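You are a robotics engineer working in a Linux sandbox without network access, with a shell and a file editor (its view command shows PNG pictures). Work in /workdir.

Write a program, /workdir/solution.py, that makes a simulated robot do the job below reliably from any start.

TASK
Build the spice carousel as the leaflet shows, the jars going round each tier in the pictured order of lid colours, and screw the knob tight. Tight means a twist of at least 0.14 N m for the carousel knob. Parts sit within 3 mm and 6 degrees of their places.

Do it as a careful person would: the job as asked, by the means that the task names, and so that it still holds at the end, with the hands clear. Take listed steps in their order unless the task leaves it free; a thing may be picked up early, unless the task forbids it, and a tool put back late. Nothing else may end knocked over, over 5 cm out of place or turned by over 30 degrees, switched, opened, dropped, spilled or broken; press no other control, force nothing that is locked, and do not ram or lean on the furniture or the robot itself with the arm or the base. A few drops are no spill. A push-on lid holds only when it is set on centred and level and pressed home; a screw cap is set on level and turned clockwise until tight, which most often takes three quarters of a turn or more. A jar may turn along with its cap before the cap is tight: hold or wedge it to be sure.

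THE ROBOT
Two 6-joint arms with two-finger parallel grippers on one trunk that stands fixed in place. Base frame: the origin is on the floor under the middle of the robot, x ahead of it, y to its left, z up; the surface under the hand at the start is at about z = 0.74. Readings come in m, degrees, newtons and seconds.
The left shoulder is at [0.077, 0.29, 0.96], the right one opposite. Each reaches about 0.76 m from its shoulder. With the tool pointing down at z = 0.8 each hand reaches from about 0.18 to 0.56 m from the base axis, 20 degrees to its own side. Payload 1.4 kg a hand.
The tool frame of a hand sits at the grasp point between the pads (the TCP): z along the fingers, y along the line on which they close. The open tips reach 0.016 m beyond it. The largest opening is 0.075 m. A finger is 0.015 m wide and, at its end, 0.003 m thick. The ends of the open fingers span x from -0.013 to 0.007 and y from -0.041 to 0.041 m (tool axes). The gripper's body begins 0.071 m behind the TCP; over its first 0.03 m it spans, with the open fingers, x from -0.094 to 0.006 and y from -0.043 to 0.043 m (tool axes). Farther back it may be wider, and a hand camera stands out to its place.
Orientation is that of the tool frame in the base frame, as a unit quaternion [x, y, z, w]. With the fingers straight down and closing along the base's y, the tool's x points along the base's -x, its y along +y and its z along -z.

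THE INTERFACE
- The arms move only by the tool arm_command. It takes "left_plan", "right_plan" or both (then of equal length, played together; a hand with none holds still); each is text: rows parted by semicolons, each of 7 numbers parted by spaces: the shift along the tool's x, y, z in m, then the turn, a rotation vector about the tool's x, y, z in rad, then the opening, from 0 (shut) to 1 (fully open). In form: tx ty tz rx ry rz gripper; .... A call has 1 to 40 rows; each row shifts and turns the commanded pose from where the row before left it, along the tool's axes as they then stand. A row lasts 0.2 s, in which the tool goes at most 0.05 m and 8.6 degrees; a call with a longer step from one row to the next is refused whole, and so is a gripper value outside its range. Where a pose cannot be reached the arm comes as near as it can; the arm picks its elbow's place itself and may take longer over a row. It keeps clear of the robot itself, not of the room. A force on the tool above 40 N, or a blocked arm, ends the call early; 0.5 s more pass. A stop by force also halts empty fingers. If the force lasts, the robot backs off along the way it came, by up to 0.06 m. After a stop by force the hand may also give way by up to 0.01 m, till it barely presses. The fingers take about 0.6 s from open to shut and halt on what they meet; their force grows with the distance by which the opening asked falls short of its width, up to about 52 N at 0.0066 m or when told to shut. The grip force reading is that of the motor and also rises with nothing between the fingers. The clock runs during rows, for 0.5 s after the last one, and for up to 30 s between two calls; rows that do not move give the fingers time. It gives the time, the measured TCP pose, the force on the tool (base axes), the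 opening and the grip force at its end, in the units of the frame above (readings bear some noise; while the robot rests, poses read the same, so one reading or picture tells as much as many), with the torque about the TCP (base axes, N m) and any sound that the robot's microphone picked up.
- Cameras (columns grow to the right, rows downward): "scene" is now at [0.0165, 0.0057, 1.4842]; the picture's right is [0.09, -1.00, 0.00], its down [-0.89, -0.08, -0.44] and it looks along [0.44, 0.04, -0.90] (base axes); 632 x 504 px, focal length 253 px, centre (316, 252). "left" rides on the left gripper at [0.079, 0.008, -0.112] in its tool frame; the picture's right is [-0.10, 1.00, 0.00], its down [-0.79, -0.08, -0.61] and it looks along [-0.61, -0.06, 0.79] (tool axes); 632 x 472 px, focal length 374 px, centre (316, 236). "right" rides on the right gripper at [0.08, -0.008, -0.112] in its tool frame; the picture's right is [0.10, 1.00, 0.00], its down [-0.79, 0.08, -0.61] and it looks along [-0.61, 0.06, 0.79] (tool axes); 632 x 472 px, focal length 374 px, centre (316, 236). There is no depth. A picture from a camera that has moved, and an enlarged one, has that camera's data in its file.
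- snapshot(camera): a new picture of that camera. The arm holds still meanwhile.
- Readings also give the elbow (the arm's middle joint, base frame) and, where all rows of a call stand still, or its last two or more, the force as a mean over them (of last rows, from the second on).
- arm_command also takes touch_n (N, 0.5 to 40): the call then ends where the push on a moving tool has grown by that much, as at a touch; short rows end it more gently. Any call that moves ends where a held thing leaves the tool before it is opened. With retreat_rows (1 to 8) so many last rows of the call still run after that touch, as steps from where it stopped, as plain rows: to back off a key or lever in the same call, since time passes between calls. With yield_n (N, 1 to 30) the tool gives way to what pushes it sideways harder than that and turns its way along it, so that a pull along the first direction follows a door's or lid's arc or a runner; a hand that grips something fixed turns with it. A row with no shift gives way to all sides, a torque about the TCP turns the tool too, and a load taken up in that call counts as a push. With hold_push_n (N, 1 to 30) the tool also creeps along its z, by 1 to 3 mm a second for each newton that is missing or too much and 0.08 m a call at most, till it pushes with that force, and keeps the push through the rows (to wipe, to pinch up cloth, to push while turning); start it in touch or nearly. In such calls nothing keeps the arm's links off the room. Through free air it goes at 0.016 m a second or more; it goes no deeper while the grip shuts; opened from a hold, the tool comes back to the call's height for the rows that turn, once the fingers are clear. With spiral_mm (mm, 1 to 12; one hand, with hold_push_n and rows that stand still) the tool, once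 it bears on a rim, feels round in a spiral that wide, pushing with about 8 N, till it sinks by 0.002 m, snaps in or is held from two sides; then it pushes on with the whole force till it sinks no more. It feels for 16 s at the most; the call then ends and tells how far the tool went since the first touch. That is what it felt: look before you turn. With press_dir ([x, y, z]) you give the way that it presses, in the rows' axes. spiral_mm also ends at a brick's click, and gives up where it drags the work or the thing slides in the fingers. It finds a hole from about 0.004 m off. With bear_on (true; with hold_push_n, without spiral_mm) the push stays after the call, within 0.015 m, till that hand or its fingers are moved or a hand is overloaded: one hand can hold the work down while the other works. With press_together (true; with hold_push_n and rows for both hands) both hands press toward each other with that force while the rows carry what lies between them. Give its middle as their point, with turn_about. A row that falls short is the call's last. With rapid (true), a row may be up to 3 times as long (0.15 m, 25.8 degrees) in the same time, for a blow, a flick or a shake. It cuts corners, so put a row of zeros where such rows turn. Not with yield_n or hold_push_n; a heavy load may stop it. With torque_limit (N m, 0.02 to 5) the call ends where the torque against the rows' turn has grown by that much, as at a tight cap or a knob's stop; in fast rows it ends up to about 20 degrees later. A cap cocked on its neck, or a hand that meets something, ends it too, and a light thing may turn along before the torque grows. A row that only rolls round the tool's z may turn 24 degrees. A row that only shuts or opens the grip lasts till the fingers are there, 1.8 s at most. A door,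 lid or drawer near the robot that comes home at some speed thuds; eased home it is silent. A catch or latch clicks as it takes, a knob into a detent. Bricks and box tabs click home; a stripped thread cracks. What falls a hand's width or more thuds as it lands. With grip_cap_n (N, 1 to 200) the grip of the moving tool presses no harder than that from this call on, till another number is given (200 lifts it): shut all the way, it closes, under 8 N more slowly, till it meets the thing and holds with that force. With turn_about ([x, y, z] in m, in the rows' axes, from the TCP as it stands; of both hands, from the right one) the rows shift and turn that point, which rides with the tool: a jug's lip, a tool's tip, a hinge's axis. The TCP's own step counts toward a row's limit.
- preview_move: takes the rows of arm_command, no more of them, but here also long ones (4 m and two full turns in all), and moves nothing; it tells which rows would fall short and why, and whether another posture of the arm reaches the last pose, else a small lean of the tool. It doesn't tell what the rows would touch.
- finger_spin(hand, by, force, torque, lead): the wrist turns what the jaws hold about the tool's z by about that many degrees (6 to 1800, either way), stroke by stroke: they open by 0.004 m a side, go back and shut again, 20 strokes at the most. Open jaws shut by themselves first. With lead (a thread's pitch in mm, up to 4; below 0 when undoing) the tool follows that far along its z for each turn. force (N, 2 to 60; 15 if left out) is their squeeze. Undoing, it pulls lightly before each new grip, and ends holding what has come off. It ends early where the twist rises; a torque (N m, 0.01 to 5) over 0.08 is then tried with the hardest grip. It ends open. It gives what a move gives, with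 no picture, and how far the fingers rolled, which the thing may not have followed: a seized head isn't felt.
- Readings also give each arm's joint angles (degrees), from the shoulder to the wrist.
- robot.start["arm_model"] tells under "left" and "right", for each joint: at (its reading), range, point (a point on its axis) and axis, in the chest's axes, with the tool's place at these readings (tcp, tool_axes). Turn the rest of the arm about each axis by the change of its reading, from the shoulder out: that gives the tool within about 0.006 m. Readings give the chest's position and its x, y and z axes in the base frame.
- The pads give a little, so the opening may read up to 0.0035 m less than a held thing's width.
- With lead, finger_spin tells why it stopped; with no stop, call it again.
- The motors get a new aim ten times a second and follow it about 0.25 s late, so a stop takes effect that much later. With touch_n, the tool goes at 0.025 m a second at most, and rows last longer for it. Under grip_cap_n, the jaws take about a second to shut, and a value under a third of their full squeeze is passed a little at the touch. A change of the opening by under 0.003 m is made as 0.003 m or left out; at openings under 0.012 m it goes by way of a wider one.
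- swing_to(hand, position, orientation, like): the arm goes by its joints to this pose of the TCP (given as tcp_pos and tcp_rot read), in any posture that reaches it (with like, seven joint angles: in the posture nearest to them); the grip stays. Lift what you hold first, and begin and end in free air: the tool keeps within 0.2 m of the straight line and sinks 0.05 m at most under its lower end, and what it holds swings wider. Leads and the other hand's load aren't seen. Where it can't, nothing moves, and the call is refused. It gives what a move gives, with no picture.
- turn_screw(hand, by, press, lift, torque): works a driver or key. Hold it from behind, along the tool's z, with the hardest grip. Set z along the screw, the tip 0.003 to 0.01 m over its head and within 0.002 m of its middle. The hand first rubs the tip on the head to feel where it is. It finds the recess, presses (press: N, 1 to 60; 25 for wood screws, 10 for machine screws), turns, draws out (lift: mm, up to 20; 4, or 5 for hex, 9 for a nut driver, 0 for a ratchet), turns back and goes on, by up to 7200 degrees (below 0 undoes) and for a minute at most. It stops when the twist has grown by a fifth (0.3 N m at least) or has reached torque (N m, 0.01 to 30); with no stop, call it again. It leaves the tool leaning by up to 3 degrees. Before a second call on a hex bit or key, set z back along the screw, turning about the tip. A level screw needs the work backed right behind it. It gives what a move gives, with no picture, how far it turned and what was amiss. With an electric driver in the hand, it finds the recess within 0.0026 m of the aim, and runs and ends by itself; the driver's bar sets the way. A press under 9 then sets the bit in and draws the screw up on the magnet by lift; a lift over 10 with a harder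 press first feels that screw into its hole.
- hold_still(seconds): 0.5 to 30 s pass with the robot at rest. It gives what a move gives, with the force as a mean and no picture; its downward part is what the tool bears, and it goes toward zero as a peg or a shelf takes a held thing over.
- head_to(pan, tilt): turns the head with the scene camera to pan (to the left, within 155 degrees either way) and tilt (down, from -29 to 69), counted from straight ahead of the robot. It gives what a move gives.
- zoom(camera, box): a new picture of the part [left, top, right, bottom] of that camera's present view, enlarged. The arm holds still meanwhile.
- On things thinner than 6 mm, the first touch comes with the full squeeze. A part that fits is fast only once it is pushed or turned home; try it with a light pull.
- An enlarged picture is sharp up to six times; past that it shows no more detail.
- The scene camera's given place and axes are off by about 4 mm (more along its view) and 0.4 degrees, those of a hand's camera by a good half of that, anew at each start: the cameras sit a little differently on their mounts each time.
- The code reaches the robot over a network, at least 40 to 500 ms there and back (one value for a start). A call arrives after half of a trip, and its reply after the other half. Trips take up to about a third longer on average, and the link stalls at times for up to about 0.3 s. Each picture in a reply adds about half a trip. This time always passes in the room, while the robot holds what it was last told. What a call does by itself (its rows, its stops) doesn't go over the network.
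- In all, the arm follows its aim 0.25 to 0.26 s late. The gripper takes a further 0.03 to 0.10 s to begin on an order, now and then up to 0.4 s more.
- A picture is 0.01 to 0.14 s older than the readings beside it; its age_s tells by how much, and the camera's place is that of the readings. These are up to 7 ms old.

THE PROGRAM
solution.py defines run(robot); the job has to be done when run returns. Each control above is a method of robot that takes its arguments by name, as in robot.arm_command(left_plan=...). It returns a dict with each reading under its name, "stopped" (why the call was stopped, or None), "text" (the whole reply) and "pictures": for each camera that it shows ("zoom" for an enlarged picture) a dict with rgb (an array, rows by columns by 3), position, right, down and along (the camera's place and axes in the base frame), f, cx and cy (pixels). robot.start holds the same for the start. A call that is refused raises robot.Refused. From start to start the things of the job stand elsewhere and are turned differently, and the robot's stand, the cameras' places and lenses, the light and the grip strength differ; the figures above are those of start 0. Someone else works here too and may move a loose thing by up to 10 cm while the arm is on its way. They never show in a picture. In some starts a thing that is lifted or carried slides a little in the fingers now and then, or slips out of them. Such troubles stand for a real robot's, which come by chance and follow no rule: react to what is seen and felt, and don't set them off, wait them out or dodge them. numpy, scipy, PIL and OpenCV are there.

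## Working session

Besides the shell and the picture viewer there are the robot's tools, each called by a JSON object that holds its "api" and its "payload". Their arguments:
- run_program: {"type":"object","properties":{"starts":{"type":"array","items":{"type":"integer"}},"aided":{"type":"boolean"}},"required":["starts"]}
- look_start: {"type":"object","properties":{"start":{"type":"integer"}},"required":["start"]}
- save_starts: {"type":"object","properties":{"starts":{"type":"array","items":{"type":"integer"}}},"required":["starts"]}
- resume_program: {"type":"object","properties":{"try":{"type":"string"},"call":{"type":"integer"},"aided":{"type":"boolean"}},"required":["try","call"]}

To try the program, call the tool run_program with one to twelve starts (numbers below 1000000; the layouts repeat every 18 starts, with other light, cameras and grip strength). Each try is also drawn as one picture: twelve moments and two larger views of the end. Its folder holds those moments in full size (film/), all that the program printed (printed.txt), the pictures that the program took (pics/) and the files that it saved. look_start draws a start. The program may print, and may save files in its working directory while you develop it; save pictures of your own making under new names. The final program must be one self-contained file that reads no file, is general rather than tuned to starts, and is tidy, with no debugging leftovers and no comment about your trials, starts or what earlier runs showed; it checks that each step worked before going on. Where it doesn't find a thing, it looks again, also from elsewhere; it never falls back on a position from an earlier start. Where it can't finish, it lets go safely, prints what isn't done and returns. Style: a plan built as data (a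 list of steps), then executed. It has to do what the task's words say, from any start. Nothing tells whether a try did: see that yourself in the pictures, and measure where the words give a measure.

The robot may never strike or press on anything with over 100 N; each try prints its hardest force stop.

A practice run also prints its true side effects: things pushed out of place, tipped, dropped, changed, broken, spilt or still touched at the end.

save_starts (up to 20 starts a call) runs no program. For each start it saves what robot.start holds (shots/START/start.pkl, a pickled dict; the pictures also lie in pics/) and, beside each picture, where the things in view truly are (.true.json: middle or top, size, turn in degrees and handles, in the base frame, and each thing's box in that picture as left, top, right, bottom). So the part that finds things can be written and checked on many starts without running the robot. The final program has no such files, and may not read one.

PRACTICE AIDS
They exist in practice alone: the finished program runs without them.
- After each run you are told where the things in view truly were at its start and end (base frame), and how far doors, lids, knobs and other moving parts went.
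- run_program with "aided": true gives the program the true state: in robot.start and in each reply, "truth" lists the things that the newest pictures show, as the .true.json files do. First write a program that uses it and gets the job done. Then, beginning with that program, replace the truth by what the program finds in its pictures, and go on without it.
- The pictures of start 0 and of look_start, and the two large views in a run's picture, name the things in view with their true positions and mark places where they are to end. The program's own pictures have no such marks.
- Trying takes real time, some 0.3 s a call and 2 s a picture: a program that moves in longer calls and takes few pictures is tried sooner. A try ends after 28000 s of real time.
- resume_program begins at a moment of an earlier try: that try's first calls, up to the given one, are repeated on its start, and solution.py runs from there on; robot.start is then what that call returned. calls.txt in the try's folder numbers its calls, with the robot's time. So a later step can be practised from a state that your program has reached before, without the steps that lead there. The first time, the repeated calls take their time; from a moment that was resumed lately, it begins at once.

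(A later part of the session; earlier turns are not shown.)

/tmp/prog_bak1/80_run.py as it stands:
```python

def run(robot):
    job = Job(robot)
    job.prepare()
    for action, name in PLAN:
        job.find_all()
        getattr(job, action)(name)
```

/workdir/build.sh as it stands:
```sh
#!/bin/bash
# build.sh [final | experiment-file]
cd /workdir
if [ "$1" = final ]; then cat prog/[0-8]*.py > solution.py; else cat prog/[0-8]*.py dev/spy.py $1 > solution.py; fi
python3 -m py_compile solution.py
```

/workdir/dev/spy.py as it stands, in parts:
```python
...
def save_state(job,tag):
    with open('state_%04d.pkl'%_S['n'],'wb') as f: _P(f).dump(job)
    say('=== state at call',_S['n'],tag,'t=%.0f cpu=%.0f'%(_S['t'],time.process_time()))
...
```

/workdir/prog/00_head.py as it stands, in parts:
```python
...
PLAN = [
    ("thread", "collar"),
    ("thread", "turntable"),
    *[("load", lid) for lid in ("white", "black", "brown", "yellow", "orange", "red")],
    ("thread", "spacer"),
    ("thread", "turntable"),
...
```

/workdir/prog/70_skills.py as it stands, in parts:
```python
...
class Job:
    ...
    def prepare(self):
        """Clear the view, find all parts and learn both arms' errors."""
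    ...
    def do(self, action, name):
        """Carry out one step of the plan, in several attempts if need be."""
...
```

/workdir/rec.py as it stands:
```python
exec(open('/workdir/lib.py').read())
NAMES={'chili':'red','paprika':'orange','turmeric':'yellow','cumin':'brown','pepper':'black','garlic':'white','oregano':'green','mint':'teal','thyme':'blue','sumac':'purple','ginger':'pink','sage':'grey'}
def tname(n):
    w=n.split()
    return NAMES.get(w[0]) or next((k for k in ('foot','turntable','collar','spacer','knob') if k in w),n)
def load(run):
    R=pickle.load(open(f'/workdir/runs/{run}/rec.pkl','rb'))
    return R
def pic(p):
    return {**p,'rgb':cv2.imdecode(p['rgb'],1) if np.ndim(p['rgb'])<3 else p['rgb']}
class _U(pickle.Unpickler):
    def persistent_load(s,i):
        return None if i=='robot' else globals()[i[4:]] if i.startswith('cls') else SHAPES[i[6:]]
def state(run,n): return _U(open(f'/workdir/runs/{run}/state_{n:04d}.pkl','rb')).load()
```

```bash
cd /workdir && cat prog/45_scene.py prog/50_planning.py prog/60_arm.py
```

```text
SLIDE = spread((5, 0.2, 5), (1, 9, 1))


class World:
    """The parts, the cameras and the arms as they are believed to be."""

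    def __init__(self):
        self.belief, self.random = Belief(), np.random.default_rng(0)
        self.hands, self.leaflet = [], []
        self.unrest = 0  # chance in the choice of poses, so that a second attempt differs from the first
        names = ["foot"] + [name for _, name in PLAN]
        self.parts = [Part(self.belief, name) for name in names]
        self.foot = self.parts[0]

    def known(self):
        return [part for part in self.parts if part.known]

    def missing(self):
        return [part for part in self.parts if not part.known]

    def rods(self, but=()):
        rows = [part.rods().rows for part in self.known() if part not in but]
        return Rods(np.vstack(rows) if rows else [])

    def screens(self, camera):
        """All but the parts that can stand in a camera's way."""
        solids = [PLATE, *self.leaflet]
        for hand in self.hands:
            solids += hand.blocks()[:-2] if camera.parent is hand else hand.blocks() + [hand.limbs()]
        return solids

    def is_free(self, part, frame, gap=-4 * MM):
        """Whether there is room on the table for a part at a pose."""
        middle = carry(frame, part.shape.middle)
        gaps = [norm((other.middle() - middle)[0, :2]) - other.shape.radius
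                for other in self.known() if other is not part and not other.parent]
        gaps += [board.distance(middle)[0] for board in self.leaflet]
        return min(gaps, default=1) - part.shape.radius > gap

    def check(self, view, widest=10):
        """Refine the belief by all that a view shows. Returns the grades of the parts in view.

        A loose part that has gone from its place counts as missing from then on.
        """
        grades = {}
        for part in sorted(self.known(), key=lambda part: -len(part.outline(view, part.pose())[0])):
            fit = view.fit([part], widest)
            if fit and fit.grade < SURE and (part.parent or part is self.foot):
                fit = self.refit(view, part, fit)
            if fit:
                grades[part] = fit.grade
                if fit.grade > SEEN:
                    view.accept(fit)
                elif fit.grade < LOST and fit.count > 25 and not part.parent and part is not self.foot:
                    part.known = False
        return grades

    def refit(self, view, part, fit):
        """A better fit, if a part has slid in the fingers or has been pushed or spun."""
        if part.parent in self.hands:
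            deviations = SLIDE
        elif part is self.foot:
            deviations = spread((6, 6, 0), 0)
        elif part.name == "turntable":
            deviations = spread(0, (0, 0, 10))
        else:
            return fit
        cov = self.belief.cov.copy()
        part.loosen(deviations)
        wide = view.fit([part], widest=30)
        if wide and wide.grade > max(fit.grade + 0.08, SEEN):
            return wide
        self.belief.cov = cov
        return fit

    def search(self, view):
        """Look for the missing parts all over a view."""
        for shape in sorted(SHAPES.values(), key=lambda shape: -shape.radius):
            parts = [part for part in self.missing() if part.shape is shape]
            if not parts:
                continue
            frames = view.standing_spots(shape, parts)
            frames += [frame for part in parts if len(shape.bands) for frame in view.lying_spots(part)]
            offers = [self.rate(view, parts, frame) for frame in frames if self.is_free(parts[0], frame)]
            spots = []
            for worths, frame in sorted(offers, key=lambda offer: -offer[0].max()):
                apart = [norm(carry(frame, shape.middle) - carry(other, shape.middle)) for _, other in spots]
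                if worths.max() > 0.3 and min(apart, default=1) > 1.8 * shape.radius:
                    spots.append((worths, frame))
            table = np.reshape([worths for worths, _ in spots], (-1, len(parts)))
            for i, j in zip(*linear_sum_assignment(table, maximize=True)):
                parts[j].attach(None, spots[i][1], ON_TABLE)
                fit = view.fit([parts[j]], widest=2)
                if table[i, j] > 0.3 and fit and fit.grade > SEEN:
                    parts[j].known = True
                    view.accept(fit)

    def rate(self, view, parts, frame):
        """How much the picture near a pose looks like each of some like parts, and the pose that fits best."""
        parts[0].attach(None, frame, ON_TABLE)
        fit = view.fit(parts[:1], widest=3 * MM * view.focal / norm(place_of(frame) - view.eye))
        if not fit or fit.grade < SEEN:
            return np.zeros(len(parts)), frame
        ray = place_of(fit.frame) - view.eye
        place = view.eye + ray * (frame[2, 3] - view.eye[2]) / ray[2]
        frame = twisted(frame, np.r_[place - place_of(frame), turn_of(fit.frame @ inverse(frame)) * Z])
        return fit.grade * np.array([view.resemblance(part, fit.frame) for part in parts]), frame

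# ---------------------------------------------------------------------------- planning

class Trouble(Exception):
    """A step did not go as it should."""


LIMIT_SLACK = 4 * DEG
TILTS = np.arange(-35, 66, 5) * DEG
HEADINGS = np.arange(0, 360, 10) * DEG
LIFTS = np.array([0, 30, 60, 90]) * MM

# One way for a hand to be at a part: the tool's pose and how high it can rise from there.
Stance = namedtuple("Stance", "cost tool lift")
NO_STANCE = Stance(np.inf, None, 0)


def grips(part):
    """Ways to take a part where it stands or lies: a cost, and tool poses that all hold it alike."""
    frame, shape = part.pose(), part.shape
    if part.upright():
        for tilt in TILTS:
            tool = tool_turn(0, tilt) @ pose(-PAD)
            tool = raised(tool, shape.tips - carry(tool, FINGER[0])[:, 2].min())
            yield (tilt - 12 * DEG) ** 2, frame @ pose(turn=outer(HEADINGS, Z)) @ tool
        return
    for quarter in range(4) if shape.height < 60 * MM else (0, 2):
        between = carry(frame, shape.middle if quarter % 2 else outer([shape.tips + 11 * MM], Z))[0]
        for tilt in np.arange(-45, 46, 5) * DEG:
            tool = pose(between) @ tool_turn(bearing(frame[:, 2]) + quarter * np.pi / 2, tilt) @ pose(-PAD)
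            tool = raised(tool, max(0, TABLE + 3 * MM - carry(tool, FINGER[0])[:, 2].min()))
            yield 0.3 * tilt**2 + quarter % 2, tool[None]


def holding_tools(held, place, headings=HEADINGS, lean=0):
    """The tool's poses, for some headings, that have a held part at a place, leaning by an angle."""
    down = tool_turn(0, 0)
    axis = (down @ held)[:3, 2]
    side = np.cross(axis, Z)
    righting = pose(turn=side / (norm(side) + 1e-12) * (np.arccos(axis[2].clip(-1, 1)) - lean))
    tools = pose(turn=outer(headings, Z)) @ righting @ down
    return pose(place - place_of(tools @ held)) @ tools


def heading_of(tool):
    return bearing(tool[:, 1]) - np.pi / 2


class Room:
    """What one arm has to keep clear of, and the search for poses and paths that do."""

    def __init__(self, world, hand, opening, load=None, but=()):
        self.world, self.hand = world, hand
        self.skin = self.gripper = hand.skin(opening)
        if load:
            self.skin = np.vstack([self.skin, carry(load.local(), load.shape.skin)])
        self.rods = np.vstack([world.rods(but=[load, *but]).rows, PLINTHS.rows])
        self.blocks = [PLATE, *world.leaflet]

    def distance(self, points):
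        """From each point to the nearest thing but the table, up to 0.1 m."""
        ends, reach = self.rods[:, :6].reshape(-1, 2, 3), self.rods[:, 6:] + 0.1
        near = ((ends.min(1) - reach < points.max(0)) & (ends.max(1) + reach > points.min(0))).all(1)
        gaps = [solid.distance(points) for solid in [Rods(self.rods[near]), *self.blocks]]
        return np.min(gaps + [np.minimum(ROOM - abs(points[:, 1]), 0.1)], 0)

    def clearance(self, joints, at_table=False):
        """The room around the arm and under the hand; at the table the fingertips do not count for that."""
        frames = self.hand.frames(joints)
        skin, places = carry(frames[6], self.skin), place_of(frames)
        limbs = np.vstack([np.linspace(places[2], places[3], 5), np.linspace(places[3], places[4], 3)])
        around = min(self.distance(skin).min(), self.distance(limbs).min() - 0.06,
                     self.hand.keep_out(joints, self.gripper)[0] + 3 * MM)
        return around, skin[self.skin[:, 2] < (-40 * MM if at_table else 1), 2].min() - TABLE

    def stance(self, tools, lifts=LIFTS, needed=2):
        """The best of some tool poses, each reached straight down through the first lifts at least."""
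        joints = self.hand.solve(raised(tools[:, None], lifts))
        slacks = np.minimum.accumulate(slack(joints), 1)
        costs = np.exp(-slacks / (6 * DEG)) + 0.15 * np.arange(len(lifts))[::-1] + 0.05 * joints[:, :1, 5] ** 2
        costs += self.world.random.uniform(0, self.world.unrest, (len(tools), 1))
        costs[~(slacks > LIMIT_SLACK)] = costs[:, :needed - 1] = np.inf
        best = NO_STANCE
        for i in np.argsort(costs.min(1)):
            gap, crowding = np.inf, 0
            for k, posture in enumerate(joints[i]):
                if costs[i, k:].min() + crowding >= best.cost:
                    break
                gap = min(gap, *self.clearance(posture, at_table=True))
                crowding = 4 * np.exp(-gap / (5 * MM)) if gap > 2 * MM else np.inf
                if costs[i, k] + crowding < best.cost:
                    best = Stance(costs[i, k] + crowding, tools[i], lifts[k])
        return best

    def path(self, goal):
        """Postures from here to a goal: the straight way in the joints, bulged as little as will do.

        If it can, the hand passes above the height of the loose parts, as these may be moved meanwhile.
        """
        shares = (1 - np.cos(np.linspace(0, np.pi, 41))) / 2
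        straight = self.hand.joints + outer(shares, goal - self.hand.joints)
        ends = np.array([self.clearance(joints) for joints in straight[[0, -1]]]) - 3 * MM
        bulges = self.world.random.normal((0, -12, -6, 0, 0, 0), (10, 14, 16, 10, 5, 5), (200, 6)) * DEG
        bulges[:, 3] -= bulges[:, 1] + bulges[:, 2]
        bulges = np.vstack([np.zeros(6), bulges[np.argsort(norm(bulges, axis=1))]])
        order = np.argsort(np.arange(len(shares)) % 5 != 2, kind="stable")
        for margins, slopes in (((25, 85), (0.2, 0.5)), ((15, 75), (0.1, 0.3)), ((10, 15), (0.05, 0.1))):
            for bulge in bulges:
                path = straight + outer(np.sqrt(np.sin(np.pi * shares).clip(0)), bulge)
                path[1:-1] = path[1:-1].clip(LOWEST + LIMIT_SLACK, HIGHEST - LIMIT_SLACK)
                places = place_of(self.hand.frames(path)[:, 6])
                away = norm(places[:, None] - places[[0, -1]], axis=2)
                wanted = np.minimum((ends + outer(away, slopes)).min(1), np.array(margins) * MM)
                if all((self.clearance(path[i]) > wanted[i]).all() for i in order):
                    return path
        raise Trouble("there is no clear way for the arm")

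# ---------------------------------------------------------------------------- moving an arm

def posture_read(hand, reply):
    """The joints from a reply, their coarse angles refined by the tool's pose."""
    swing, shoulder, _, elbow, pitch, bend, roll = reply[f"{hand.side}_joint angles"]
    sign = hand.sign
    joints = np.array([-sign * swing, shoulder, elbow - 90, pitch - 90, sign * (bend - 90), sign * roll]) * DEG
    tool = pose(reply[f"{hand.side}_tcp_pos"], Rotation.from_quat(reply[f"{hand.side}_tcp_rot"]).as_rotvec())
    frames = chain(hand.base, joints)
    miss = np.r_[place_of(tool) - place_of(frames[6]), turn_of(tool @ inverse(frames[6]))]
    weight = 0.04 * DEG / spread(0.1, 0.05)
    slopes = motion_at(place_of(tool), joint_twists(frames)) * weight[:, None]
    return joints + np.linalg.solve(slopes.T @ slopes + np.eye(6), slopes.T @ (miss * weight))


class Arm(Hand):
    """Moves an arm whose joints stick until the aim leads them by their friction band."""

    BAND = np.array([0.4, 1.1, 1.0, 0.8, 0.75, 0.75]) * DEG
    SHAKE = np.array([1, 1, -1, 1, 1, 1])  # with these signs a shake moves the fingertips least

    def __init__(self, robot, world, side):
        super().__init__(world.belief, side)
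        self.robot, self.world = robot, world
        self.load = None  # the part in the hand
        self.way_out = None  # among the parts, the height that the tool has to rise to first
        self.band, self.droop, self.asked = self.BAND.copy(), np.zeros(6), FULL_OPENING
        self.read(robot.start)
        self.aim = self.joints
        mount = inverse(chain(self.base, self.joints)[6]) @ camera_pose(robot.start["pictures"][side])
        self.camera = Body(world.belief, self, mount, spread(2, 0.2))
        self.parked = np.array([72 * self.sign, -10, 10, -8, 0, 0]) * DEG

    def read(self, reply):
        self.joints, self.opening = posture_read(self, reply), reply[f"{self.side}_width"]
        self.belief.forget(self.play, self.PLAY)

    def anchor(self, joints):
        """Give the motors an absolute aim, close to where they are, for the rows to count from."""
        self.aim = self.allowed(joints)
        tool = chain(self.base, self.aim)[6]
        turn = Rotation.from_matrix(tool[:3, :3]).as_quat()
        try:
            self.read(self.robot.swing_to(hand=self.side, position=place_of(tool).tolist(), orientation=turn.tolist()))
        except self.robot.Refused:
            pass

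    def allowed(self, aim):
        """The nearest aim that the controller follows without falling short."""
        gap, way = self.keep_out(aim, self.skin(max(self.opening, self.asked)))
        shifted = solve_joints(self.base, pose(-gap * way) @ chain(self.base, aim)[6]) if gap < 0 else aim
        return np.clip(aim if np.isnan(shifted).any() else shifted, LOWEST + DEG / 2, HIGHEST - DEG / 2)

    def send(self, aims, **options):
        """Play one row for each aim, or more where a row would be too long."""
        longest = spread(48, 8.3)[2:4] * (2.9 if options.get("rapid") else 1)
        rows = []
        for aim in map(self.allowed, aims):
            for count in range(2, 99):
                tools = chain(self.base, np.linspace(self.aim, aim, count))[:, 6]
                steps = inverse(tools[:-1]) @ tools[1:]
                steps = np.c_[place_of(steps), turn_of(steps)]
                if (norm(steps.reshape(-1, 2, 3), axis=2) < longest).all():
                    break
            rows += [" ".join(f"{x:.7f}" for x in (*step, self.asked / FULL_OPENING)) for step in steps]
            self.aim = aim
        for first in range(0, len(rows), 40):
            reply = self.robot.arm_command(**{f"{self.side}_plan": ";".join(rows[first:first + 40])}, **options)
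            self.read(reply)
            if reply["stopped"] or "out of reach" in reply["text"]:
                self.anchor(self.joints)
                raise Trouble(f"the {self.side} arm was stopped: {reply['stopped'] or 'out of reach'}")
        return reply

    def follow(self, path, pace, free=True):
        """Go through postures at a pace (m for each row), each joint led by its friction band."""
        places = place_of(chain(self.base, path)[:, 6])
        steps = np.maximum(norm(np.diff(places, axis=0), axis=1), 0.25 * abs(np.diff(path, axis=0)).max(1))
        way = np.r_[0, np.cumsum(steps + 1e-9)]
        marks = way[-1] * (1 - np.cos(np.linspace(0, np.pi, 3 + int(way[-1] / pace)))) / 2
        postures = np.column_stack([np.interp(marks, way, angles) for angles in path.T])
        reached, lead, aims = path[0].copy(), np.zeros(6), []
        for posture, ahead in zip(postures[1:], np.vstack([postures[2:], postures[-1]])):
            moving = abs(ahead - reached) > 0.15 * DEG
            lead[moving], reached[moving] = np.sign(ahead - reached)[moving], posture[moving]
            aims.append(posture - self.droop + lead * self.band)
        self.send(aims + [aims[-1]] * 2 + [path[-1] - self.droop])
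        if free:
            sure = lead * (path[-1] - postures[len(postures) // 2]) > 1.5 * DEG
            self.band = (self.band + 0.3 * sure * lead * (path[-1] - self.joints)).clip(0.3 * self.BAND, 2.5 * self.BAND)

    def travel(self, goal):
        """Go to a posture by a way that is clear."""
        self.follow(Room(self.world, self, max(self.opening, self.asked), self.load).path(goal), 0.03)
        self.anchor(self.aim)

    def posture(self, tool):
        joints = self.solve(tool)
        if np.min(slack(joints)) < DEG:
            raise Trouble("a pose is out of reach")
        return joints

    def glide(self, tool, pace=0.012, free=True):
        """Take the tool along a straight line."""
        here = self.pose()
        twist = np.r_[place_of(tool) - place_of(here), turn_of(tool @ inverse(here))]
        path = self.posture(twisted(here, outer(np.linspace(0, 1, 12)[1:], twist)))
        self.follow(np.vstack([self.joints, path]), pace, free)

    def rise(self):
        """Go straight up from among the parts."""
        if self.way_out is not None:
            here = self.pose()
            tools = raised(here, np.linspace(0, max(0, self.way_out - here[2, 3]), 9))
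            reached = np.cumprod(slack(self.solve(tools)) > 1.5 * DEG).sum()
            if reached > 1:
                self.glide(tools[reached - 1])
            self.way_out = None

    def settle(self, tool, rows=16, free=True):
        """Come to a pose close by, under a fading shake of the aim that undoes the friction."""
        goal = self.posture(tool)
        centres = goal + outer(np.linspace(1, -1, rows).clip(0), self.joints - goal) * (not free)
        shake = np.linspace(1.55, 0.7, rows) * np.resize([1, 1, -1, -1], rows)
        self.send([*(centres - self.droop + outer(shake, self.SHAKE * self.band)), goal - self.droop], rapid=True)
        if free:
            self.droop = (self.droop + 0.5 * (self.joints - goal)).clip(-self.BAND, self.BAND)

    def open(self, width):
        self.asked = min(width, FULL_OPENING)
        self.send([self.aim] * 3)

    def shut(self, force):
        self.asked = 0
        self.send([self.aim] * 5, grip_cap_n=force)
```

```bash
cd /workdir && cat prog/70_skills.py prog/80_run.py
```

```text
# ---------------------------------------------------------------------------- doing the job

GRIP_FORCE = 30
SPARE = 8 * MM  # room beside a part for each finger as it comes
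LOOSE = 4 * MM  # the same as it lets go
IN_HAND = spread((1.5, 0.5, 1.5), (1, 3, 1))
CREEP = spread((1.5, 0.1, 1.5), (0.3, 2, 0.3))  # in the fingers, from one look to the next
ATTEMPTS = 8

# Where the hand cameras look from (x, y to the own side, z, heading to the own side, tilt).
LOOKOUTS = [(0.36, 0.3, 1.03, 0, 15), (0.27, 0.12, 1.02, -140, 0), (0.27, 0.3, 0.98, -100, -15),
            (0.36, 0.08, 1.05, -20, 10), (0.3, 0.35, 1.02, 40, 0), (0.46, 0.3, 1.05, -10, 25)]

Choice = namedtuple("Choice", "cost arm stance")


class Job:
    def __init__(self, robot):
        self.robot, self.world = robot, World()
        self.arms = self.world.hands = [Arm(robot, self.world, side) for side in SIDES]
        self.scene = self.whole = self.spots = None
        self.stack, self.first_ring = [], {}
        self.goals = {}  # for each part that has been on its way, where it belongs

    # ------------------------------------------------------------------------ looking

    def prepare(self):
        """Clear the view, find all parts and learn both arms' errors."""
        for arm in self.arms:
            arm.follow(np.array([arm.joints, np.r_[arm.joints[0], arm.parked[1:]], arm.parked]), 0.03)
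            arm.anchor(arm.parked)
        self.robot.head_to(pan=0, tilt=60)
        picture = self.robot.snapshot(camera="scene")["pictures"]["scene"]
        self.scene = Body(self.world.belief, None, camera_pose(picture), spread((3, 0, 4), 0.3))
        self.whole = View(self.world, self.scene, picture)
        score, frame = self.close_up(grid((0.5, 0.92), (-0.3, 0.3), (TABLE, TABLE + 0.2))).leaflet()
        if score < 0.5:
            raise Trouble("the leaflet was not found")
        self.world.leaflet = [LEAFLET.moved(frame)]
        panorama = self.panorama()
        panorama.calibrate(Marks(self.world.belief, None, PLATE_EDGE))
        self.world.search(panorama)
        if not self.world.foot.known:
            raise Trouble("the foot was not found")
        for arm in self.arms:
            for lookout in LOOKOUTS[:2]:
                self.look_from(arm, lookout)
        self.world.belief.pin(self.scene.slots)
        self.find_all()
        places = np.array([place_of(part.pose()) for part in self.world.parts])
        self.spots = grid(np.arange(0.26, places[:, 0].max(), 0.03),
                          np.arange(places[:, 1].min(), places[:, 1].max(), 0.03), (TABLE,))

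    def zoom(self, left, top, width, height):
        box = [float(x) for x in (left, top, left + width, top + height)]
        return self.robot.zoom(camera="scene", box=box)["pictures"]["zoom"]

    def panorama(self):
        """The whole workspace at four times the scene camera's scale."""
        height, width = np.array(self.whole.image.shape[:2]) // 4
        top = round(self.whole.project(grid(WORKSPACE[0], (0,), (TABLE,)))[:, 1].mean()) - height
        tiles = [[self.zoom(i * width, top + j * height, width, height) for i in range(4)] for j in range(2)]
        rgb = np.vstack([np.hstack([tile["rgb"] for tile in row]) for row in tiles])
        return View(self.world, self.scene, {**tiles[0][0], "rgb": rgb})

    def close_up(self, points):
        """The scene camera's view of some points and what lies around them."""
        full = np.array(self.whole.image.shape[1::-1])
        pixels = self.whole.project(points)
        size = full * np.clip(((np.ptp(pixels, axis=0) + 20) / full).max(), 1 / 6, 1)
        corner = ((pixels.min(0) + pixels.max(0) - size) / 2).clip(0, full - size)
        return View(self.world, self.scene, self.zoom(*corner, *size))

    def survey(self, view):
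        """Update the belief from a view, and seek the missing parts in it."""
        grades = self.world.check(view)
        self.world.search(view)
        return grades

    def look(self, arm, seek=False):
        if arm.load:
            arm.load.loosen(CREEP)
        view = View(self.world, arm.camera, self.robot.snapshot(camera=arm.side)["pictures"][arm.side])
        if arm.opening > FULL_OPENING - MM:
            view.calibrate(arm.fingers)
        rough = view.doubt() > 8
        if rough:
            view.align()
        grades = self.world.check(view, widest=2 if rough else 10)
        if seek:
            self.world.search(view)
        return grades

    def look_from(self, arm, lookout):
        x, y, z, heading, tilt = lookout
        self.give_way(arm)
        tool = pose((x, y * arm.sign, z)) @ tool_turn(heading * arm.sign * DEG, tilt * DEG)
        goal = arm.solve(tool).clip(LOWEST + LIMIT_SLACK, HIGHEST - LIMIT_SLACK)
        if min(Room(self.world, arm, FULL_OPENING).clearance(goal)) > 0.02:
            arm.travel(goal)
            self.look(arm, seek=True)

    def give_way(self, arm=None):
        """Park the arms, all but one."""
        for other in self.arms:
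            if other is not arm and abs(other.joints - other.parked).max() > 5 * DEG:
                other.rise()
                other.travel(other.parked)

    def find_all(self):
        """Seek the missing parts: from above, at their goals, and then with each hand's camera."""
        if self.world.missing():
            self.give_way()
            self.survey(self.panorama())
        for part in self.world.missing():
            if part in self.goals:
                self.seen_at(part, self.goals[part])
        for arm in self.arms:
            for lookout in LOOKOUTS[1:]:
                if self.world.missing() and not arm.load:
                    self.look_from(arm, lookout)
        if self.world.missing():
            raise Trouble("not found: " + ", ".join(part.name for part in self.world.missing()))

    def seen_at(self, part, goal, arm=None):
        """Whether a hand's camera or the scene camera shows a part at a goal; if not, it is missing."""
        part.attach(*goal)
        part.known = True
        seen = arm and self.look(arm).get(part, 0) > SEEN
        if not seen and self.world.check(self.close_up(part.rods().skin())).get(part, 0) < SEEN:
            self.lose(part)
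        return part.known

    def lose(self, part):
        part.attach(None, part.pose(), ON_TABLE)
        part.known = False

    def check_load(self, arm):
        part = arm.load
        if arm.opening < part.width() - 6 * MM or self.look(arm).get(part, 1) < LOST:
            raise Trouble(f"the {part.name} part is not in the hand as it should be")

    def home_in(self, arm, target, point, tolerance, helped=False):
        """Look and settle until a point of the tool's frame is where the target pose puts it."""
        for _ in range(7):
            self.check_load(arm) if arm.load else self.look(arm)
            if helped:
                self.world.check(self.close_up(np.vstack([part.rods().skin() for part in (self.world.foot, arm.load)])))
            miss = carry(arm.pose(), point()) - carry(target(), point())
            if norm(miss * (1, 1, 0.5)) < tolerance:
                return
            arm.settle(target())
            tolerance *= 1.15
        raise Trouble("the hand does not come to its place")

    # ------------------------------------------------------------------------ choosing

    def choose(self, part, give):
        """The best arm and stance to take a part, so that give(arm, held) has a stance to let go of it."""
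        offers = [(cost + norm((place_of(part.pose()) - place_of(arm.base))[:2]) ** 2, arm, tools)
                  for arm in self.arms for cost, tools in grips(part)]
        best = Choice(np.inf, None, None)
        for cost, arm, tools in sorted(offers, key=lambda offer: offer[0]):
            if cost < best.cost:
                width = part.shape.width(inverse(tools[0]) @ part.pose())
                take = Room(self.world, arm, width + 2 * SPARE, but=[part]).stance(tools)
                if cost + take.cost < best.cost:
                    cost += take.cost + give(arm, inverse(take.tool) @ part.pose()).cost
                    best = Choice(cost, arm, take) if cost < best.cost else best
        return best if best.arm else None

    def seat(self):
        """The place on the post where the next part comes to rest."""
        return place_of(self.world.foot.pose()) + (FOOT_TOP + sum(part.shape.height for part in self.stack)) * Z

    def post_top(self):
        return place_of(self.world.foot.pose()) + POST_TOP * Z

    def on_post(self, part, arm, held):
        """The stance in which a hand lets go of a part on the post: as low as the post lets it come."""
        seat, top = self.seat(), self.post_top()
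        skin = carry(inverse(held), arm.skin(part.shape.width(held)))
        over = skin[norm(skin[:, :2], axis=1) < 11 * MM, 2]
        drop = max(0, top[2] + 8 * MM - over.min(initial=1) - seat[2])
        if drop > max(0, top[2] - seat[2] - 15 * MM) or abs(held[1, 2]) > 0.7:
            return NO_STANCE
        room = Room(self.world, arm, part.shape.grip + 2 * LOOSE, but=[part, self.world.foot, *self.stack[-1:]])
        lifts = np.linspace(0, top[2] + 25 * MM - seat[2] - drop, 4)
        stance = room.stance(holding_tools(held, seat + drop * Z), lifts, len(lifts))
        return stance._replace(cost=stance.cost + 2 * drop)

    def on_table(self, part, arm, held):
        """The stance in which a hand puts a part on a free spot: standing, or else lying handier than before."""
        room = Room(self.world, arm, part.shape.width(held) + 2 * LOOSE, but=[part])
        outward = (self.spots - place_of(arm.base)) * (1, 1, 0)
        free = Rods(room.rods).distance(self.spots + 0.01 * Z)
        worth = np.minimum(free, 0.13) - 0.3 * abs(norm(outward, axis=1) - 0.34) - 0.1 * abs(self.spots[:, 1])
        picks = [i for i in np.argsort(-worth) if free[i] > part.shape.radius + 0.025][:12:3]
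        if picks and abs(held[1, 2]) < 0.7:
            stance = room.stance(np.vstack([holding_tools(held, self.spots[i]) for i in picks]))
            if stance.tool is not None:
                return stance
        if not picks or not len(part.shape.bands):
            return NO_STANCE
        lying = part.shape.lying()
        tools = [holding_tools(held, self.spots[i] + lying[2, 3] * Z, lean=np.arccos(lying[2, 2])) for i in picks]
        tools = [some[np.cos(bearing((some @ held)[..., 2]) - bearing(outward[i])) > 0.3] for some, i in zip(tools, picks)]
        stance = room.stance(np.vstack(tools))
        return stance._replace(cost=stance.cost + 3)

    def ring(self, lid):
        """The top turntable, and the place on it for a lid colour."""
        tier = [part for part in self.stack if part.name == "turntable"][-1]
        lids = [name for action, name in PLAN if action == "load"]
        lids = lids[:6] if lid in lids[:6] else lids[6:]
        if tier not in self.first_ring:
            jars = np.array([place_of(self.part(name).pose()) for name in lids])
            ways = [norm(jars - carry(tier.pose(), np.roll(RINGS, -k, 0)), axis=1).sum() for k in range(6)]
            self.first_ring[tier] = np.argmin(ways)
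        return tier, RINGS[(self.first_ring[tier] + lids.index(lid)) % 6] + RING_FLOOR * Z

    def part(self, name):
        """The part of that name, not yet built in, which is nearest to the foot."""
        loose = [part for part in self.world.parts if part.name == name and not isinstance(part.parent, Part)]
        return min(loose, key=lambda part: norm(place_of(part.pose()) - self.seat()))

    # ------------------------------------------------------------------------ handling

    def fetch(self, part, give):
        """Get a part into a hand that has a stance to give it, by way of the table if need be."""
        for _ in range(6):
            if part.parent:
                arm, stance = part.parent, give(part.parent, part.local())
                if stance.tool is not None:
                    return arm, stance
                self.put_down(arm)
            choice = self.choose(part, give) or self.choose(part, lambda arm, held: self.on_table(part, arm, held))
            if not choice:
                break
            self.take(part, choice.arm, choice.stance)
        raise Trouble(f"no grip brings the {part.name} part to its place")

    def take(self, part, arm, stance):
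        planned = part.pose()
        width = part.shape.width(inverse(stance.tool) @ planned)

        def target():
            shift = inverse(planned) @ part.pose()
            if not part.known or norm(place_of(shift)) > 8 * MM or norm(turn_of(shift)) > 10 * DEG:
                raise Trouble(f"the {part.name} part has been moved")
            return part.pose() @ inverse(planned) @ stance.tool

        self.give_way(arm)
        arm.asked = width + 2 * SPARE
        arm.travel(arm.posture(raised(target(), stance.lift)))
        part.loosen(spread((2, 2, 0), (0, 0, 0 if part.upright() else 3)))
        self.look(arm)
        self.survey(self.close_up(place_of(planned) + 0.16 * circle(4)))
        room = Room(self.world, arm, arm.asked, but=[part])
        way = arm.posture(raised(target(), np.linspace(0, stance.lift, 4)))
        if self.world.missing() or min(min(room.clearance(joints, at_table=True)) for joints in way) < -MM:
            raise Trouble(f"things around the {part.name} part have been moved")
        arm.way_out = target()[2, 3] + stance.lift
        arm.glide(raised(target(), MM))
        self.home_in(arm, target, lambda: PAD[None], 2.2 * MM)
        arm.shut(GRIP_FORCE)
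        if not -5 * MM < arm.opening - width < 2 * MM:
            arm.open(width + 2 * SPARE)
            raise Trouble(f"the fingers did not close on the {part.name} part")
        held = inverse(arm.pose()) @ part.pose()
        part.attach(arm, pose(-carry(held, part.shape.middle)[0] * Y) @ held, IN_HAND)
        arm.load = part
        arm.rise()
        self.check_load(arm)

    def bring(self, arm, stance, place, gap, tolerance, helped=False):
        """Carry the load to a gap above place(); returns the tool's pose as a function of that height."""
        part, frame = arm.load, stance.tool @ arm.load.local()
        heading, lean = heading_of(stance.tool), np.arccos(frame[2, 2].clip(-1, 1))
        top = frame[2, 3] + stance.lift - place()[2]

        def over(height):
            return holding_tools(part.local(), place() + height * Z, heading, lean)

        arm.travel(arm.posture(over(top)))
        self.check_load(arm)
        arm.way_out = over(top)[2, 3]
        arm.glide(over(gap + 2 * MM))
        self.home_in(arm, lambda: over(gap), lambda: place_of(part.local())[None], tolerance, helped)
        return over

    def let_go(self, arm, goal):
        """Open, rise, and look whether the part is now at its goal: a parent, a pose on it and its doubt."""
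        part, width, arm.load = arm.load, arm.load.width(), None
        part.attach(*goal)
        arm.open(width + 2 * LOOSE)
        if part.parent:
            self.jolt()
        arm.rise()
        if not self.seen_at(part, goal, arm):
            raise Trouble(f"the {part.name} part is not seen in its place")

    def jolt(self):
        """A touch may have shifted the foot and turned the turntables."""
        self.world.foot.loosen(spread((1.5, 1.5, 0), 0))
        for part in self.stack:
            part.loosen(spread(0, (0, 0, 2)))

    def put_down(self, arm):
        part = arm.load
        stance = self.on_table(part, arm, part.local())
        if stance.tool is None:
            raise Trouble(f"there is no room to put the {part.name} part down")
        spot = place_of(stance.tool @ part.local())
        over = self.bring(arm, stance, lambda: spot, 6 * MM, 4 * MM)
        arm.settle(over(-MM), free=False)
        frame = part.pose()
        if part.upright():
            rest = pose(turn=bearing(frame[:, 0]) * Z)
        else:
            rest = pose(turn=bearing(frame[:, 2]) * Z) @ part.shape.lying()
        place = (place_of(frame) - place_of(rest)) * (1, 1, 0) + TABLE * Z
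        self.let_go(arm, (None, pose(place) @ rest, spread((3, 3, 0.1), (0.02, 0.02, 6))))

    def recover(self):
        """Back off from the parts, and find out whether a hand has lost what it held."""
        self.jolt()
        for arm in self.arms:
            if arm.load:
                arm.shut(GRIP_FORCE)
                if arm.opening < 12 * MM:
                    self.lose(arm.load)
                    arm.load = None
            arm.rise()

    # ------------------------------------------------------------------------ the steps

    def do(self, action, name):
        """Carry out one step of the plan, in several attempts if need be."""
        part = None
        for attempt in range(ATTEMPTS):
            self.world.unrest = 0.3 * attempt
            try:
                if attempt:
                    self.recover()
                self.find_all()
                if not part or not (part.parent or name in LIDS):
                    part = self.part(name)
                if attempt % 3 == 2 and part.parent in self.arms:
                    self.put_down(part.parent)
                if action == "screw" or not isinstance(part.parent, Part):
                    getattr(self, action)(part)
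                if action != "load":
                    self.stack.append(part)
                return
            except Trouble as trouble:
                print(f"{action} {name}: {trouble}")
        raise Trouble(f"{ATTEMPTS} attempts failed")

    def thread(self, part):
        """Slide a part down the post."""
        arm, stance = self.fetch(part, lambda arm, held: self.on_post(part, arm, held))
        depth = place_of(stance.tool @ part.local())[2] - self.post_top()[2]
        seat = self.seat() - place_of(self.world.foot.pose())

        def goal():
            turn = turn_of(inverse(self.world.foot.pose()) @ part.pose()) * Z
            return self.world.foot, pose(seat, turn), spread((0.4, 0.4, 0.5), (0.3, 0.3, 5))

        over = self.bring(arm, stance, self.post_top, 4 * MM, 1.3 * MM, helped=True)
        self.goals[part] = goal()
        arm.settle(over(-10 * MM), rows=24, free=False)
        if place_of(part.pose())[2] - self.post_top()[2] > -5 * MM:
            raise Trouble(f"the {part.name} did not go onto the post")
        arm.glide(over(depth), pace=0.006, free=False)
        self.let_go(arm, goal())

    def load(self, jar):
        """Set a jar in its ring."""
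        tier, spot = self.ring(jar.name)
        rim = RING_TOP - RING_FLOOR

        def ring():
            return carry(tier.pose(), spot[None])[0]

        def in_ring(arm, held):
            return Room(self.world, arm, jar.shape.grip + 2 * LOOSE, but=[jar]).stance(holding_tools(held, ring()))

        arm, stance = self.fetch(jar, in_ring)
        self.goals[jar] = tier, pose(spot), spread((1, 1, 0.3), 0.2)
        over = self.bring(arm, stance, ring, rim + 5 * MM, 1.5 * MM)
        arm.settle(over(-MM), free=False)
        if place_of(jar.pose())[2] - ring()[2] > rim / 2:
            raise Trouble(f"the {jar.name} jar did not go into its ring")
        self.let_go(arm, self.goals[jar])


def run(robot):
    job = Job(robot)
    job.prepare()
    for action, name in PLAN:
        job.do(action, name)
```

```bash
cd /workdir && cat dev/spy.py dev/x1.py dev/x4.py t17.py t31.py
```

```text
# ======================================================================== development harness
import pickle, time, traceback, json, os
np.set_printoptions(precision=2, suppress=True, linewidth=200)
_NAMES={'chili':'red','paprika':'orange','turmeric':'yellow','cumin':'brown','pepper':'black','garlic':'white','oregano':'green','mint':'teal','thyme':'blue','sumac':'purple','ginger':'pink','sage':'grey'}
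def _name(n):
    w=n.split()
    return _NAMES.get(w[0]) or next((k for k in ('foot','turntable','collar','spacer','knob') if k in w),n)
_LOG=open('dev.txt','w');_S=dict(n=0,t=0,truth=[],rec=[])
def say(*a): print(*a,file=_LOG,flush=True)
class Spy:
    def __init__(s,r): s._r=r;s.start=r.start;s.Refused=r.Refused
    def __getattr__(s,name):
        f=getattr(s._r,name)
        def call(**k):
            _S['n']+=1
            try: r=f(**k)
            except s.Refused as e: say('#%d %s REFUSED %s'%(_S['n'],name,e));raise
            _S['t']=r.get('time_s',_S['t'])
            if r.get('truth'): _S['truth']=r['truth'];_S['tn']=_S['n']
            _S['rec'].append((_S['n'],name,k,{**r,'pictures':{c:{**p,'rgb':cv2.imencode('.jpg',np.asarray(p['rgb']),[1,97,cv2.IMWRITE_JPEG_SAMPLING_FACTOR,cv2.IMWRITE_JPEG_SAMPLING_FACTOR_444])[1]} for c,p in r.get('pictures',{}).items()}}))
            if name not in('snapshot','zoom'):
                h=k.get('hand') or ('left' if 'left_plan' in k else 'right')
                o={a:(b.count(';')+1 if a.endswith('plan') else b) for a,b in k.items() if a not in('position','orientation')}
                x={a:b for a,b in r.items() if b and not a.startswith(('left_','right_','chest','head','time_s','text','pictures','truth','left joints','right joints'))}
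                say('#%d %.1fs %s %s F%s T%s w%.1f g%.0f'%(_S['n'],_S['t'],name,o,r.get(h+'_wrist_force'),r.get(h+'_torque'),r.get(h+'_width',0)/MM,r.get(h+'_finger_force',0)),x or '')
            return r
        return call
def _overlay(v,parts,grades):
    im=(np.clip(v.image*.62,0,1)**.8*255).astype(np.uint8);sc=1.5 if im.shape[1]<1000 else 1
    if sc!=1: im=cv2.resize(im,None,fx=sc,fy=sc,interpolation=cv2.INTER_CUBIC)
    for p in parts:
        u,n,s=v.edges([p],np.zeros(6))
        for x in u: cv2.circle(im,tuple(((x+.5)*sc*16-8).astype(int)),14,(0,255,0) if grades.get(p,1)>SEEN else (255,0,255),-1,cv2.LINE_AA,4)
        if len(u): cv2.putText(im,p.name+(' %.2f'%grades[p] if p in grades else ''),tuple((u.max(0)*sc).astype(int)),0,.45,(0,0,255),1)
    return im
def _truth_of(p):
    T=_S['truth'];T=T['things'] if isinstance(T,dict) else T
    c=[t for t in T if _name(t['name'])==p.name]
    return min(c,key=lambda t:norm(p.middle()[0]-t['centre'])) if c else None
def _wrap(cls,name,after=None,before=None):
    f=getattr(cls,name)
    def g(self,*a,**k):
        if before: before(self,*a,**k)
        r=f(self,*a,**k)
        if after: after(self,r,*a,**k)
        return r
    setattr(cls,name,g)
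def _after_take_in(world,grades,view,*a,**k):
    job=_S['job'];grades=grades or {}
    cam=view.camera.parent.side if view.camera.parent else 'scene'
    cv2.imwrite('ov_%04d.jpg'%_S['n'],_overlay(view,job.world.known(),grades)[...,::-1],[1,80])
    say('#%d view %s:'%(_S['n'],cam),' '.join('%s %.2f'%(p.name,g) for p,g in grades.items()),'| missing',[p.name for p in job.world.missing()])
    if _S.get('tn')==_S['n']:
        out=[]
        for p in [job.world.foot]+[a.load for a in job.arms if a.load]+[_S.get('part')]:
            t=p and _truth_of(p)
            if t and p.name not in [o[0] for o in out]: out.append((p.name,(p.middle()[0]-t['centre'])/MM,'tilt %.1f/%s'%(np.arccos(p.pose()[2,2].clip(-1,1))/DEG,t['tilt']),t['centre'],t['yaw']))
        say('      belief-truth',*[x for o in out for x in o])
_wrap(World,'check',_after_take_in)
def _before_search(w,v): _S['miss']=w.missing()
def _after_search(w,r,v):
    if _S['miss']:
        say('#%d search found'%_S['n'],[(p.name,(place_of(p.pose())[:2]/MM).round().tolist(),'' if p.upright() else 'lying') for p in _S['miss'] if p.known],'missing',[p.name for p in w.missing()])
        cv2.imwrite('ov_%04ds.jpg'%_S['n'],_overlay(v,w.known(),{})[...,::-1],[1,80])
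_wrap(World,'search',_after_search,_before_search)
_wrap(View,'leaflet',lambda v,r:say('leaflet',r[0],place_of(r[1]),turn_of(r[1])/DEG))
_wrap(Job,'prepare',before=lambda job:_S.update(job=job))
_print=print
def print(*a,**k):
    _print(*a,**k)
    if 'file' not in k: say('PRINT',*a)
_wrap(Arm,'follow',lambda a,r,path,*x,**k:say('      follow',a.side,'q',a.joints/DEG,'err',(a.joints-path[-1])/DEG,'mm',(place_of(chain(a.base,a.joints)[6])-place_of(chain(a.base,path[-1])[6]))/MM,'band',a.band/DEG))
_wrap(Arm,'settle',lambda a,r,tool,*x,**k:say('      settle',a.side,'err',(a.joints-a.solve(tool))/DEG,'mm',(place_of(a.pose())-place_of(tool))/MM,'droop',a.droop/DEG))
def _after_choose(job,c,part,*a,**k):
    _S['part']=part
    say('   choice',part.name,c and '%s cost %.2f tilt %.0f head %.0f lift %.0f'%(c.arm.side,c.cost,np.arcsin(-c.stance.tool[2,0])/DEG,heading_of(c.stance.tool)/DEG,c.stance.lift/MM))
_wrap(Job,'choose',_after_choose)
class _P(pickle.Pickler):
    def persistent_id(s,o):
        if isinstance(o,Spy): return 'robot'
        if isinstance(o,type) and globals().get(o.__name__) is o: return 'cls '+o.__name__
        if isinstance(o,Shape): return 'shape '+next(k for k,v in SHAPES.items() if v is o)
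class _U(pickle.Unpickler):
    def persistent_load(s,i):
        return s.robot if i=='robot' else globals()[i[4:]] if i.startswith('cls') else SHAPES[i[6:]]
def save_state(job,tag):
    with open('state_%04d.pkl'%_S['n'],'wb') as f: _P(f).dump(job)
    say('=== state at call',_S['n'],tag,'t=%.0f cpu=%.0f'%(_S['t'],time.process_time()))
def load_state(spy,path):
    u=_U(open(path,'rb'));u.robot=spy;_S['n']=int(path[-8:-4]);_S['job']=u.load();return _S['job']
_wrap(Job,'do',before=lambda job,*a:save_state(job,a))
_real_run=run
def run(robot):
    spy=Spy(robot)
    try: (globals().get('experiment') or _real_run)(spy)
    except Exception:
        say(traceback.format_exc());print(traceback.format_exc().splitlines()[-1])
    finally:
        pickle.dump([(0,'start',{},robot.start)]+_S['rec'],open('rec.pkl','wb'));print('calls',_S['n'],'t',_S['t'],'cpu %.0f'%time.process_time())
def experiment(robot):
    job = Job(robot)
    job.prepare()
    for action, name in PLAN[:11]:
        job.find_all()
        getattr(job, action)(name)
    save_state(job,'end')
def experiment(robot):
    job = Job(robot)
    job.prepare()
    save_state(job,'end')
    for t in robot.start.get('truth',[]):
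        c=[p for p in job.world.parts if p.name==_name(t['name'])]
        d=min(norm(p.middle()[0,:2]-t['centre'][:2]) for p in c)
        if d>.009: print('OFF',t['name'],round(d/MM))
    print('lying',[p.name for p in job.world.parts if not p.upright()])
exec(open('rec.py').read())
import json
class FakeRobot: pass
def make(k,seed=0):
    f=sorted(glob.glob(f'runs/01[56]_start{k}/state*'))
    job=_U(open(f[-1],'rb')).load();w=job.world;w.random=np.random.default_rng(seed)
    for a in job.arms:
        a.joints=a.parked
        if seed: w.belief.mean[a.offsets]=w.random.normal(0,a.OFFSETS*(.4,.4,.4,.8,.8,1));w.belief.mean[a.stand.slots[:2]]=w.random.normal(0,.006,2)
    return job
LOG=[]
def go(a,goal):
    t=time.time();path=Room(a.world,a,max(a.opening,a.asked),a.load).path(goal);a.joints=goal
    if time.time()-t>3: LOG.append('path %.0fs'%(time.time()-t))
Arm.travel=go
Arm.follow=lambda a,path,*x,**k:setattr(a,'joints',path[-1])
Arm.settle=lambda a,tool,*x,**k:setattr(a,'joints',a.posture(tool))
def _open(a,w): a.asked=a.opening=w
Arm.open=_open
def _shut(a,f): a.asked=0;a.opening=S['part'].shape.width(inverse(a.pose())@S['part'].pose())
Arm.shut=_shut
Job.look=lambda j,a,seek=False:{p:1 for p in j.world.parts}
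Job.close_up=lambda *a:None
Job.survey=lambda *a:{}
World.check=lambda *a:{}
S={};_c=Job.choose
def ch(j,p,g):
    t=time.time();c=_c(j,p,g);S['part']=p
    if not c or c.cost>float(os.environ.get('TH',2.5)) or time.time()-t>8 or p.name=='knob': LOG.append(('%s %.1f t%.0f h%.0f l%.0f'%(c.arm.side[0],c.cost,np.arcsin(-c.stance.tool[2,0])/DEG,heading_of(c.stance.tool)/DEG,c.stance.lift/MM) if c else 'NONE'))
    return c
Job.choose=ch
_p=Job.put_down
def pd(j,a):
    p=a.load;_p(j,a);LOG.append('put %s %s'%('standing' if p.upright() else 'lying',place_of(p.pose())[:2].round(2)))
Job.put_down=pd
if not hasattr(Job,'screw'):
    def screw(j,p):
        arm,st=j.fetch(p,lambda a,h:j.on_post(p,a,h) if h[2,2]<-.8 else NO_STANCE);arm.load=None;p.attach(j.world.foot,pose(j.seat()-place_of(j.world.foot.pose())),ON_TABLE)
    Job.screw=screw
ATTEMPTS=1
if __name__=='__main__':
  for k in map(int,sys.argv[2:]):
    job=make(k,int(sys.argv[1]));t=time.time();print(k,place_of(job.world.foot.pose())[:2],flush=True)
    for action,name in PLAN:
        LOG.clear();was=place_of(job.part(name).pose())[:2]
        try: job.do(action,name)
        except Trouble as e: print('  FAILED',name,e,was,LOG[:4]);break
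        if LOG: print('  ',name,was,*LOG,sep=' | ',flush=True)
exec(open('t17.py').read().split("if __name__")[0])
job=make(17);w=job.world;p=job.part('knob');a=job.arms[1]
for q in w.parts: q.known=q is p
job.spots=np.array([[.38,-.35,TABLE]])
for r in (.2,.25,.3,.35,.4,.45):
    row=[]
    for d in range(0,181,15):
        p.attach(None,pose((.06+r,-.3,TABLE),d*DEG*Z)@p.shape.lying(),ON_TABLE)
        job.arms=[a];c=_c(job,p,lambda a,h:job.on_table(p,a,h));row.append('%.1f/%3.0f'%(c.cost,np.arcsin(-c.stance.tool[2,0])/DEG) if c else ' none  ')
    print(r,*row)
def why(k,name,upto,ai):
    job=make(k);w=job.world
    for action,n in PLAN[:upto]: job.do(action,n)
    p=job.part(name);a=job.arms[ai];out=[]
    for cost,tools in grips(p):
        room=Room(w,a,p.shape.width(inverse(tools[0])@p.pose())+2*SPARE,but=[p])
        for T in tools:
            J=a.solve(raised(T,LIFTS[:2]));s=slack(J).min()
            if s>-10*DEG:
                g=np.min([room.clearance(j,True) for j in J],0);ko=min(a.keep_out(j,room.gripper)[0] for j in J)
                sk=carry(T,room.skin);d=room.distance(sk);i=d.argmin()
                out.append((min(g.min()/MM,s/DEG),'tilt %3.0f head %4.0f slack %4.1f j%d gap %5.1f under %5.1f keep %5.1f skin %5.1f at %s tool %s'%(np.arcsin(-T[2,0])/DEG,heading_of(T)/DEG,s/DEG,np.minimum(J-LOWEST,HIGHEST-J).min(0).argmin(),*(g/MM),ko/MM,d[i]/MM,sk[i].round(3),(room.skin[i]/MM).round())))
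    print(k,name);[print('  ',o[1]) for o in sorted(out,reverse=True)[:6]]
why(1,'knob',11,1);why(2,'orange',6,1);why(2,'orange',0,1)
```

```bash
cd /workdir && cat > dev/x1.py <<'E'
def experiment(robot):
    job = Job(robot)
    job.prepare()
    for action, name in PLAN[:11]:
        job.do(action,name)
    save_state(job,'end')
E
./build.sh dev/x1.py
```

```text
(no output)
```

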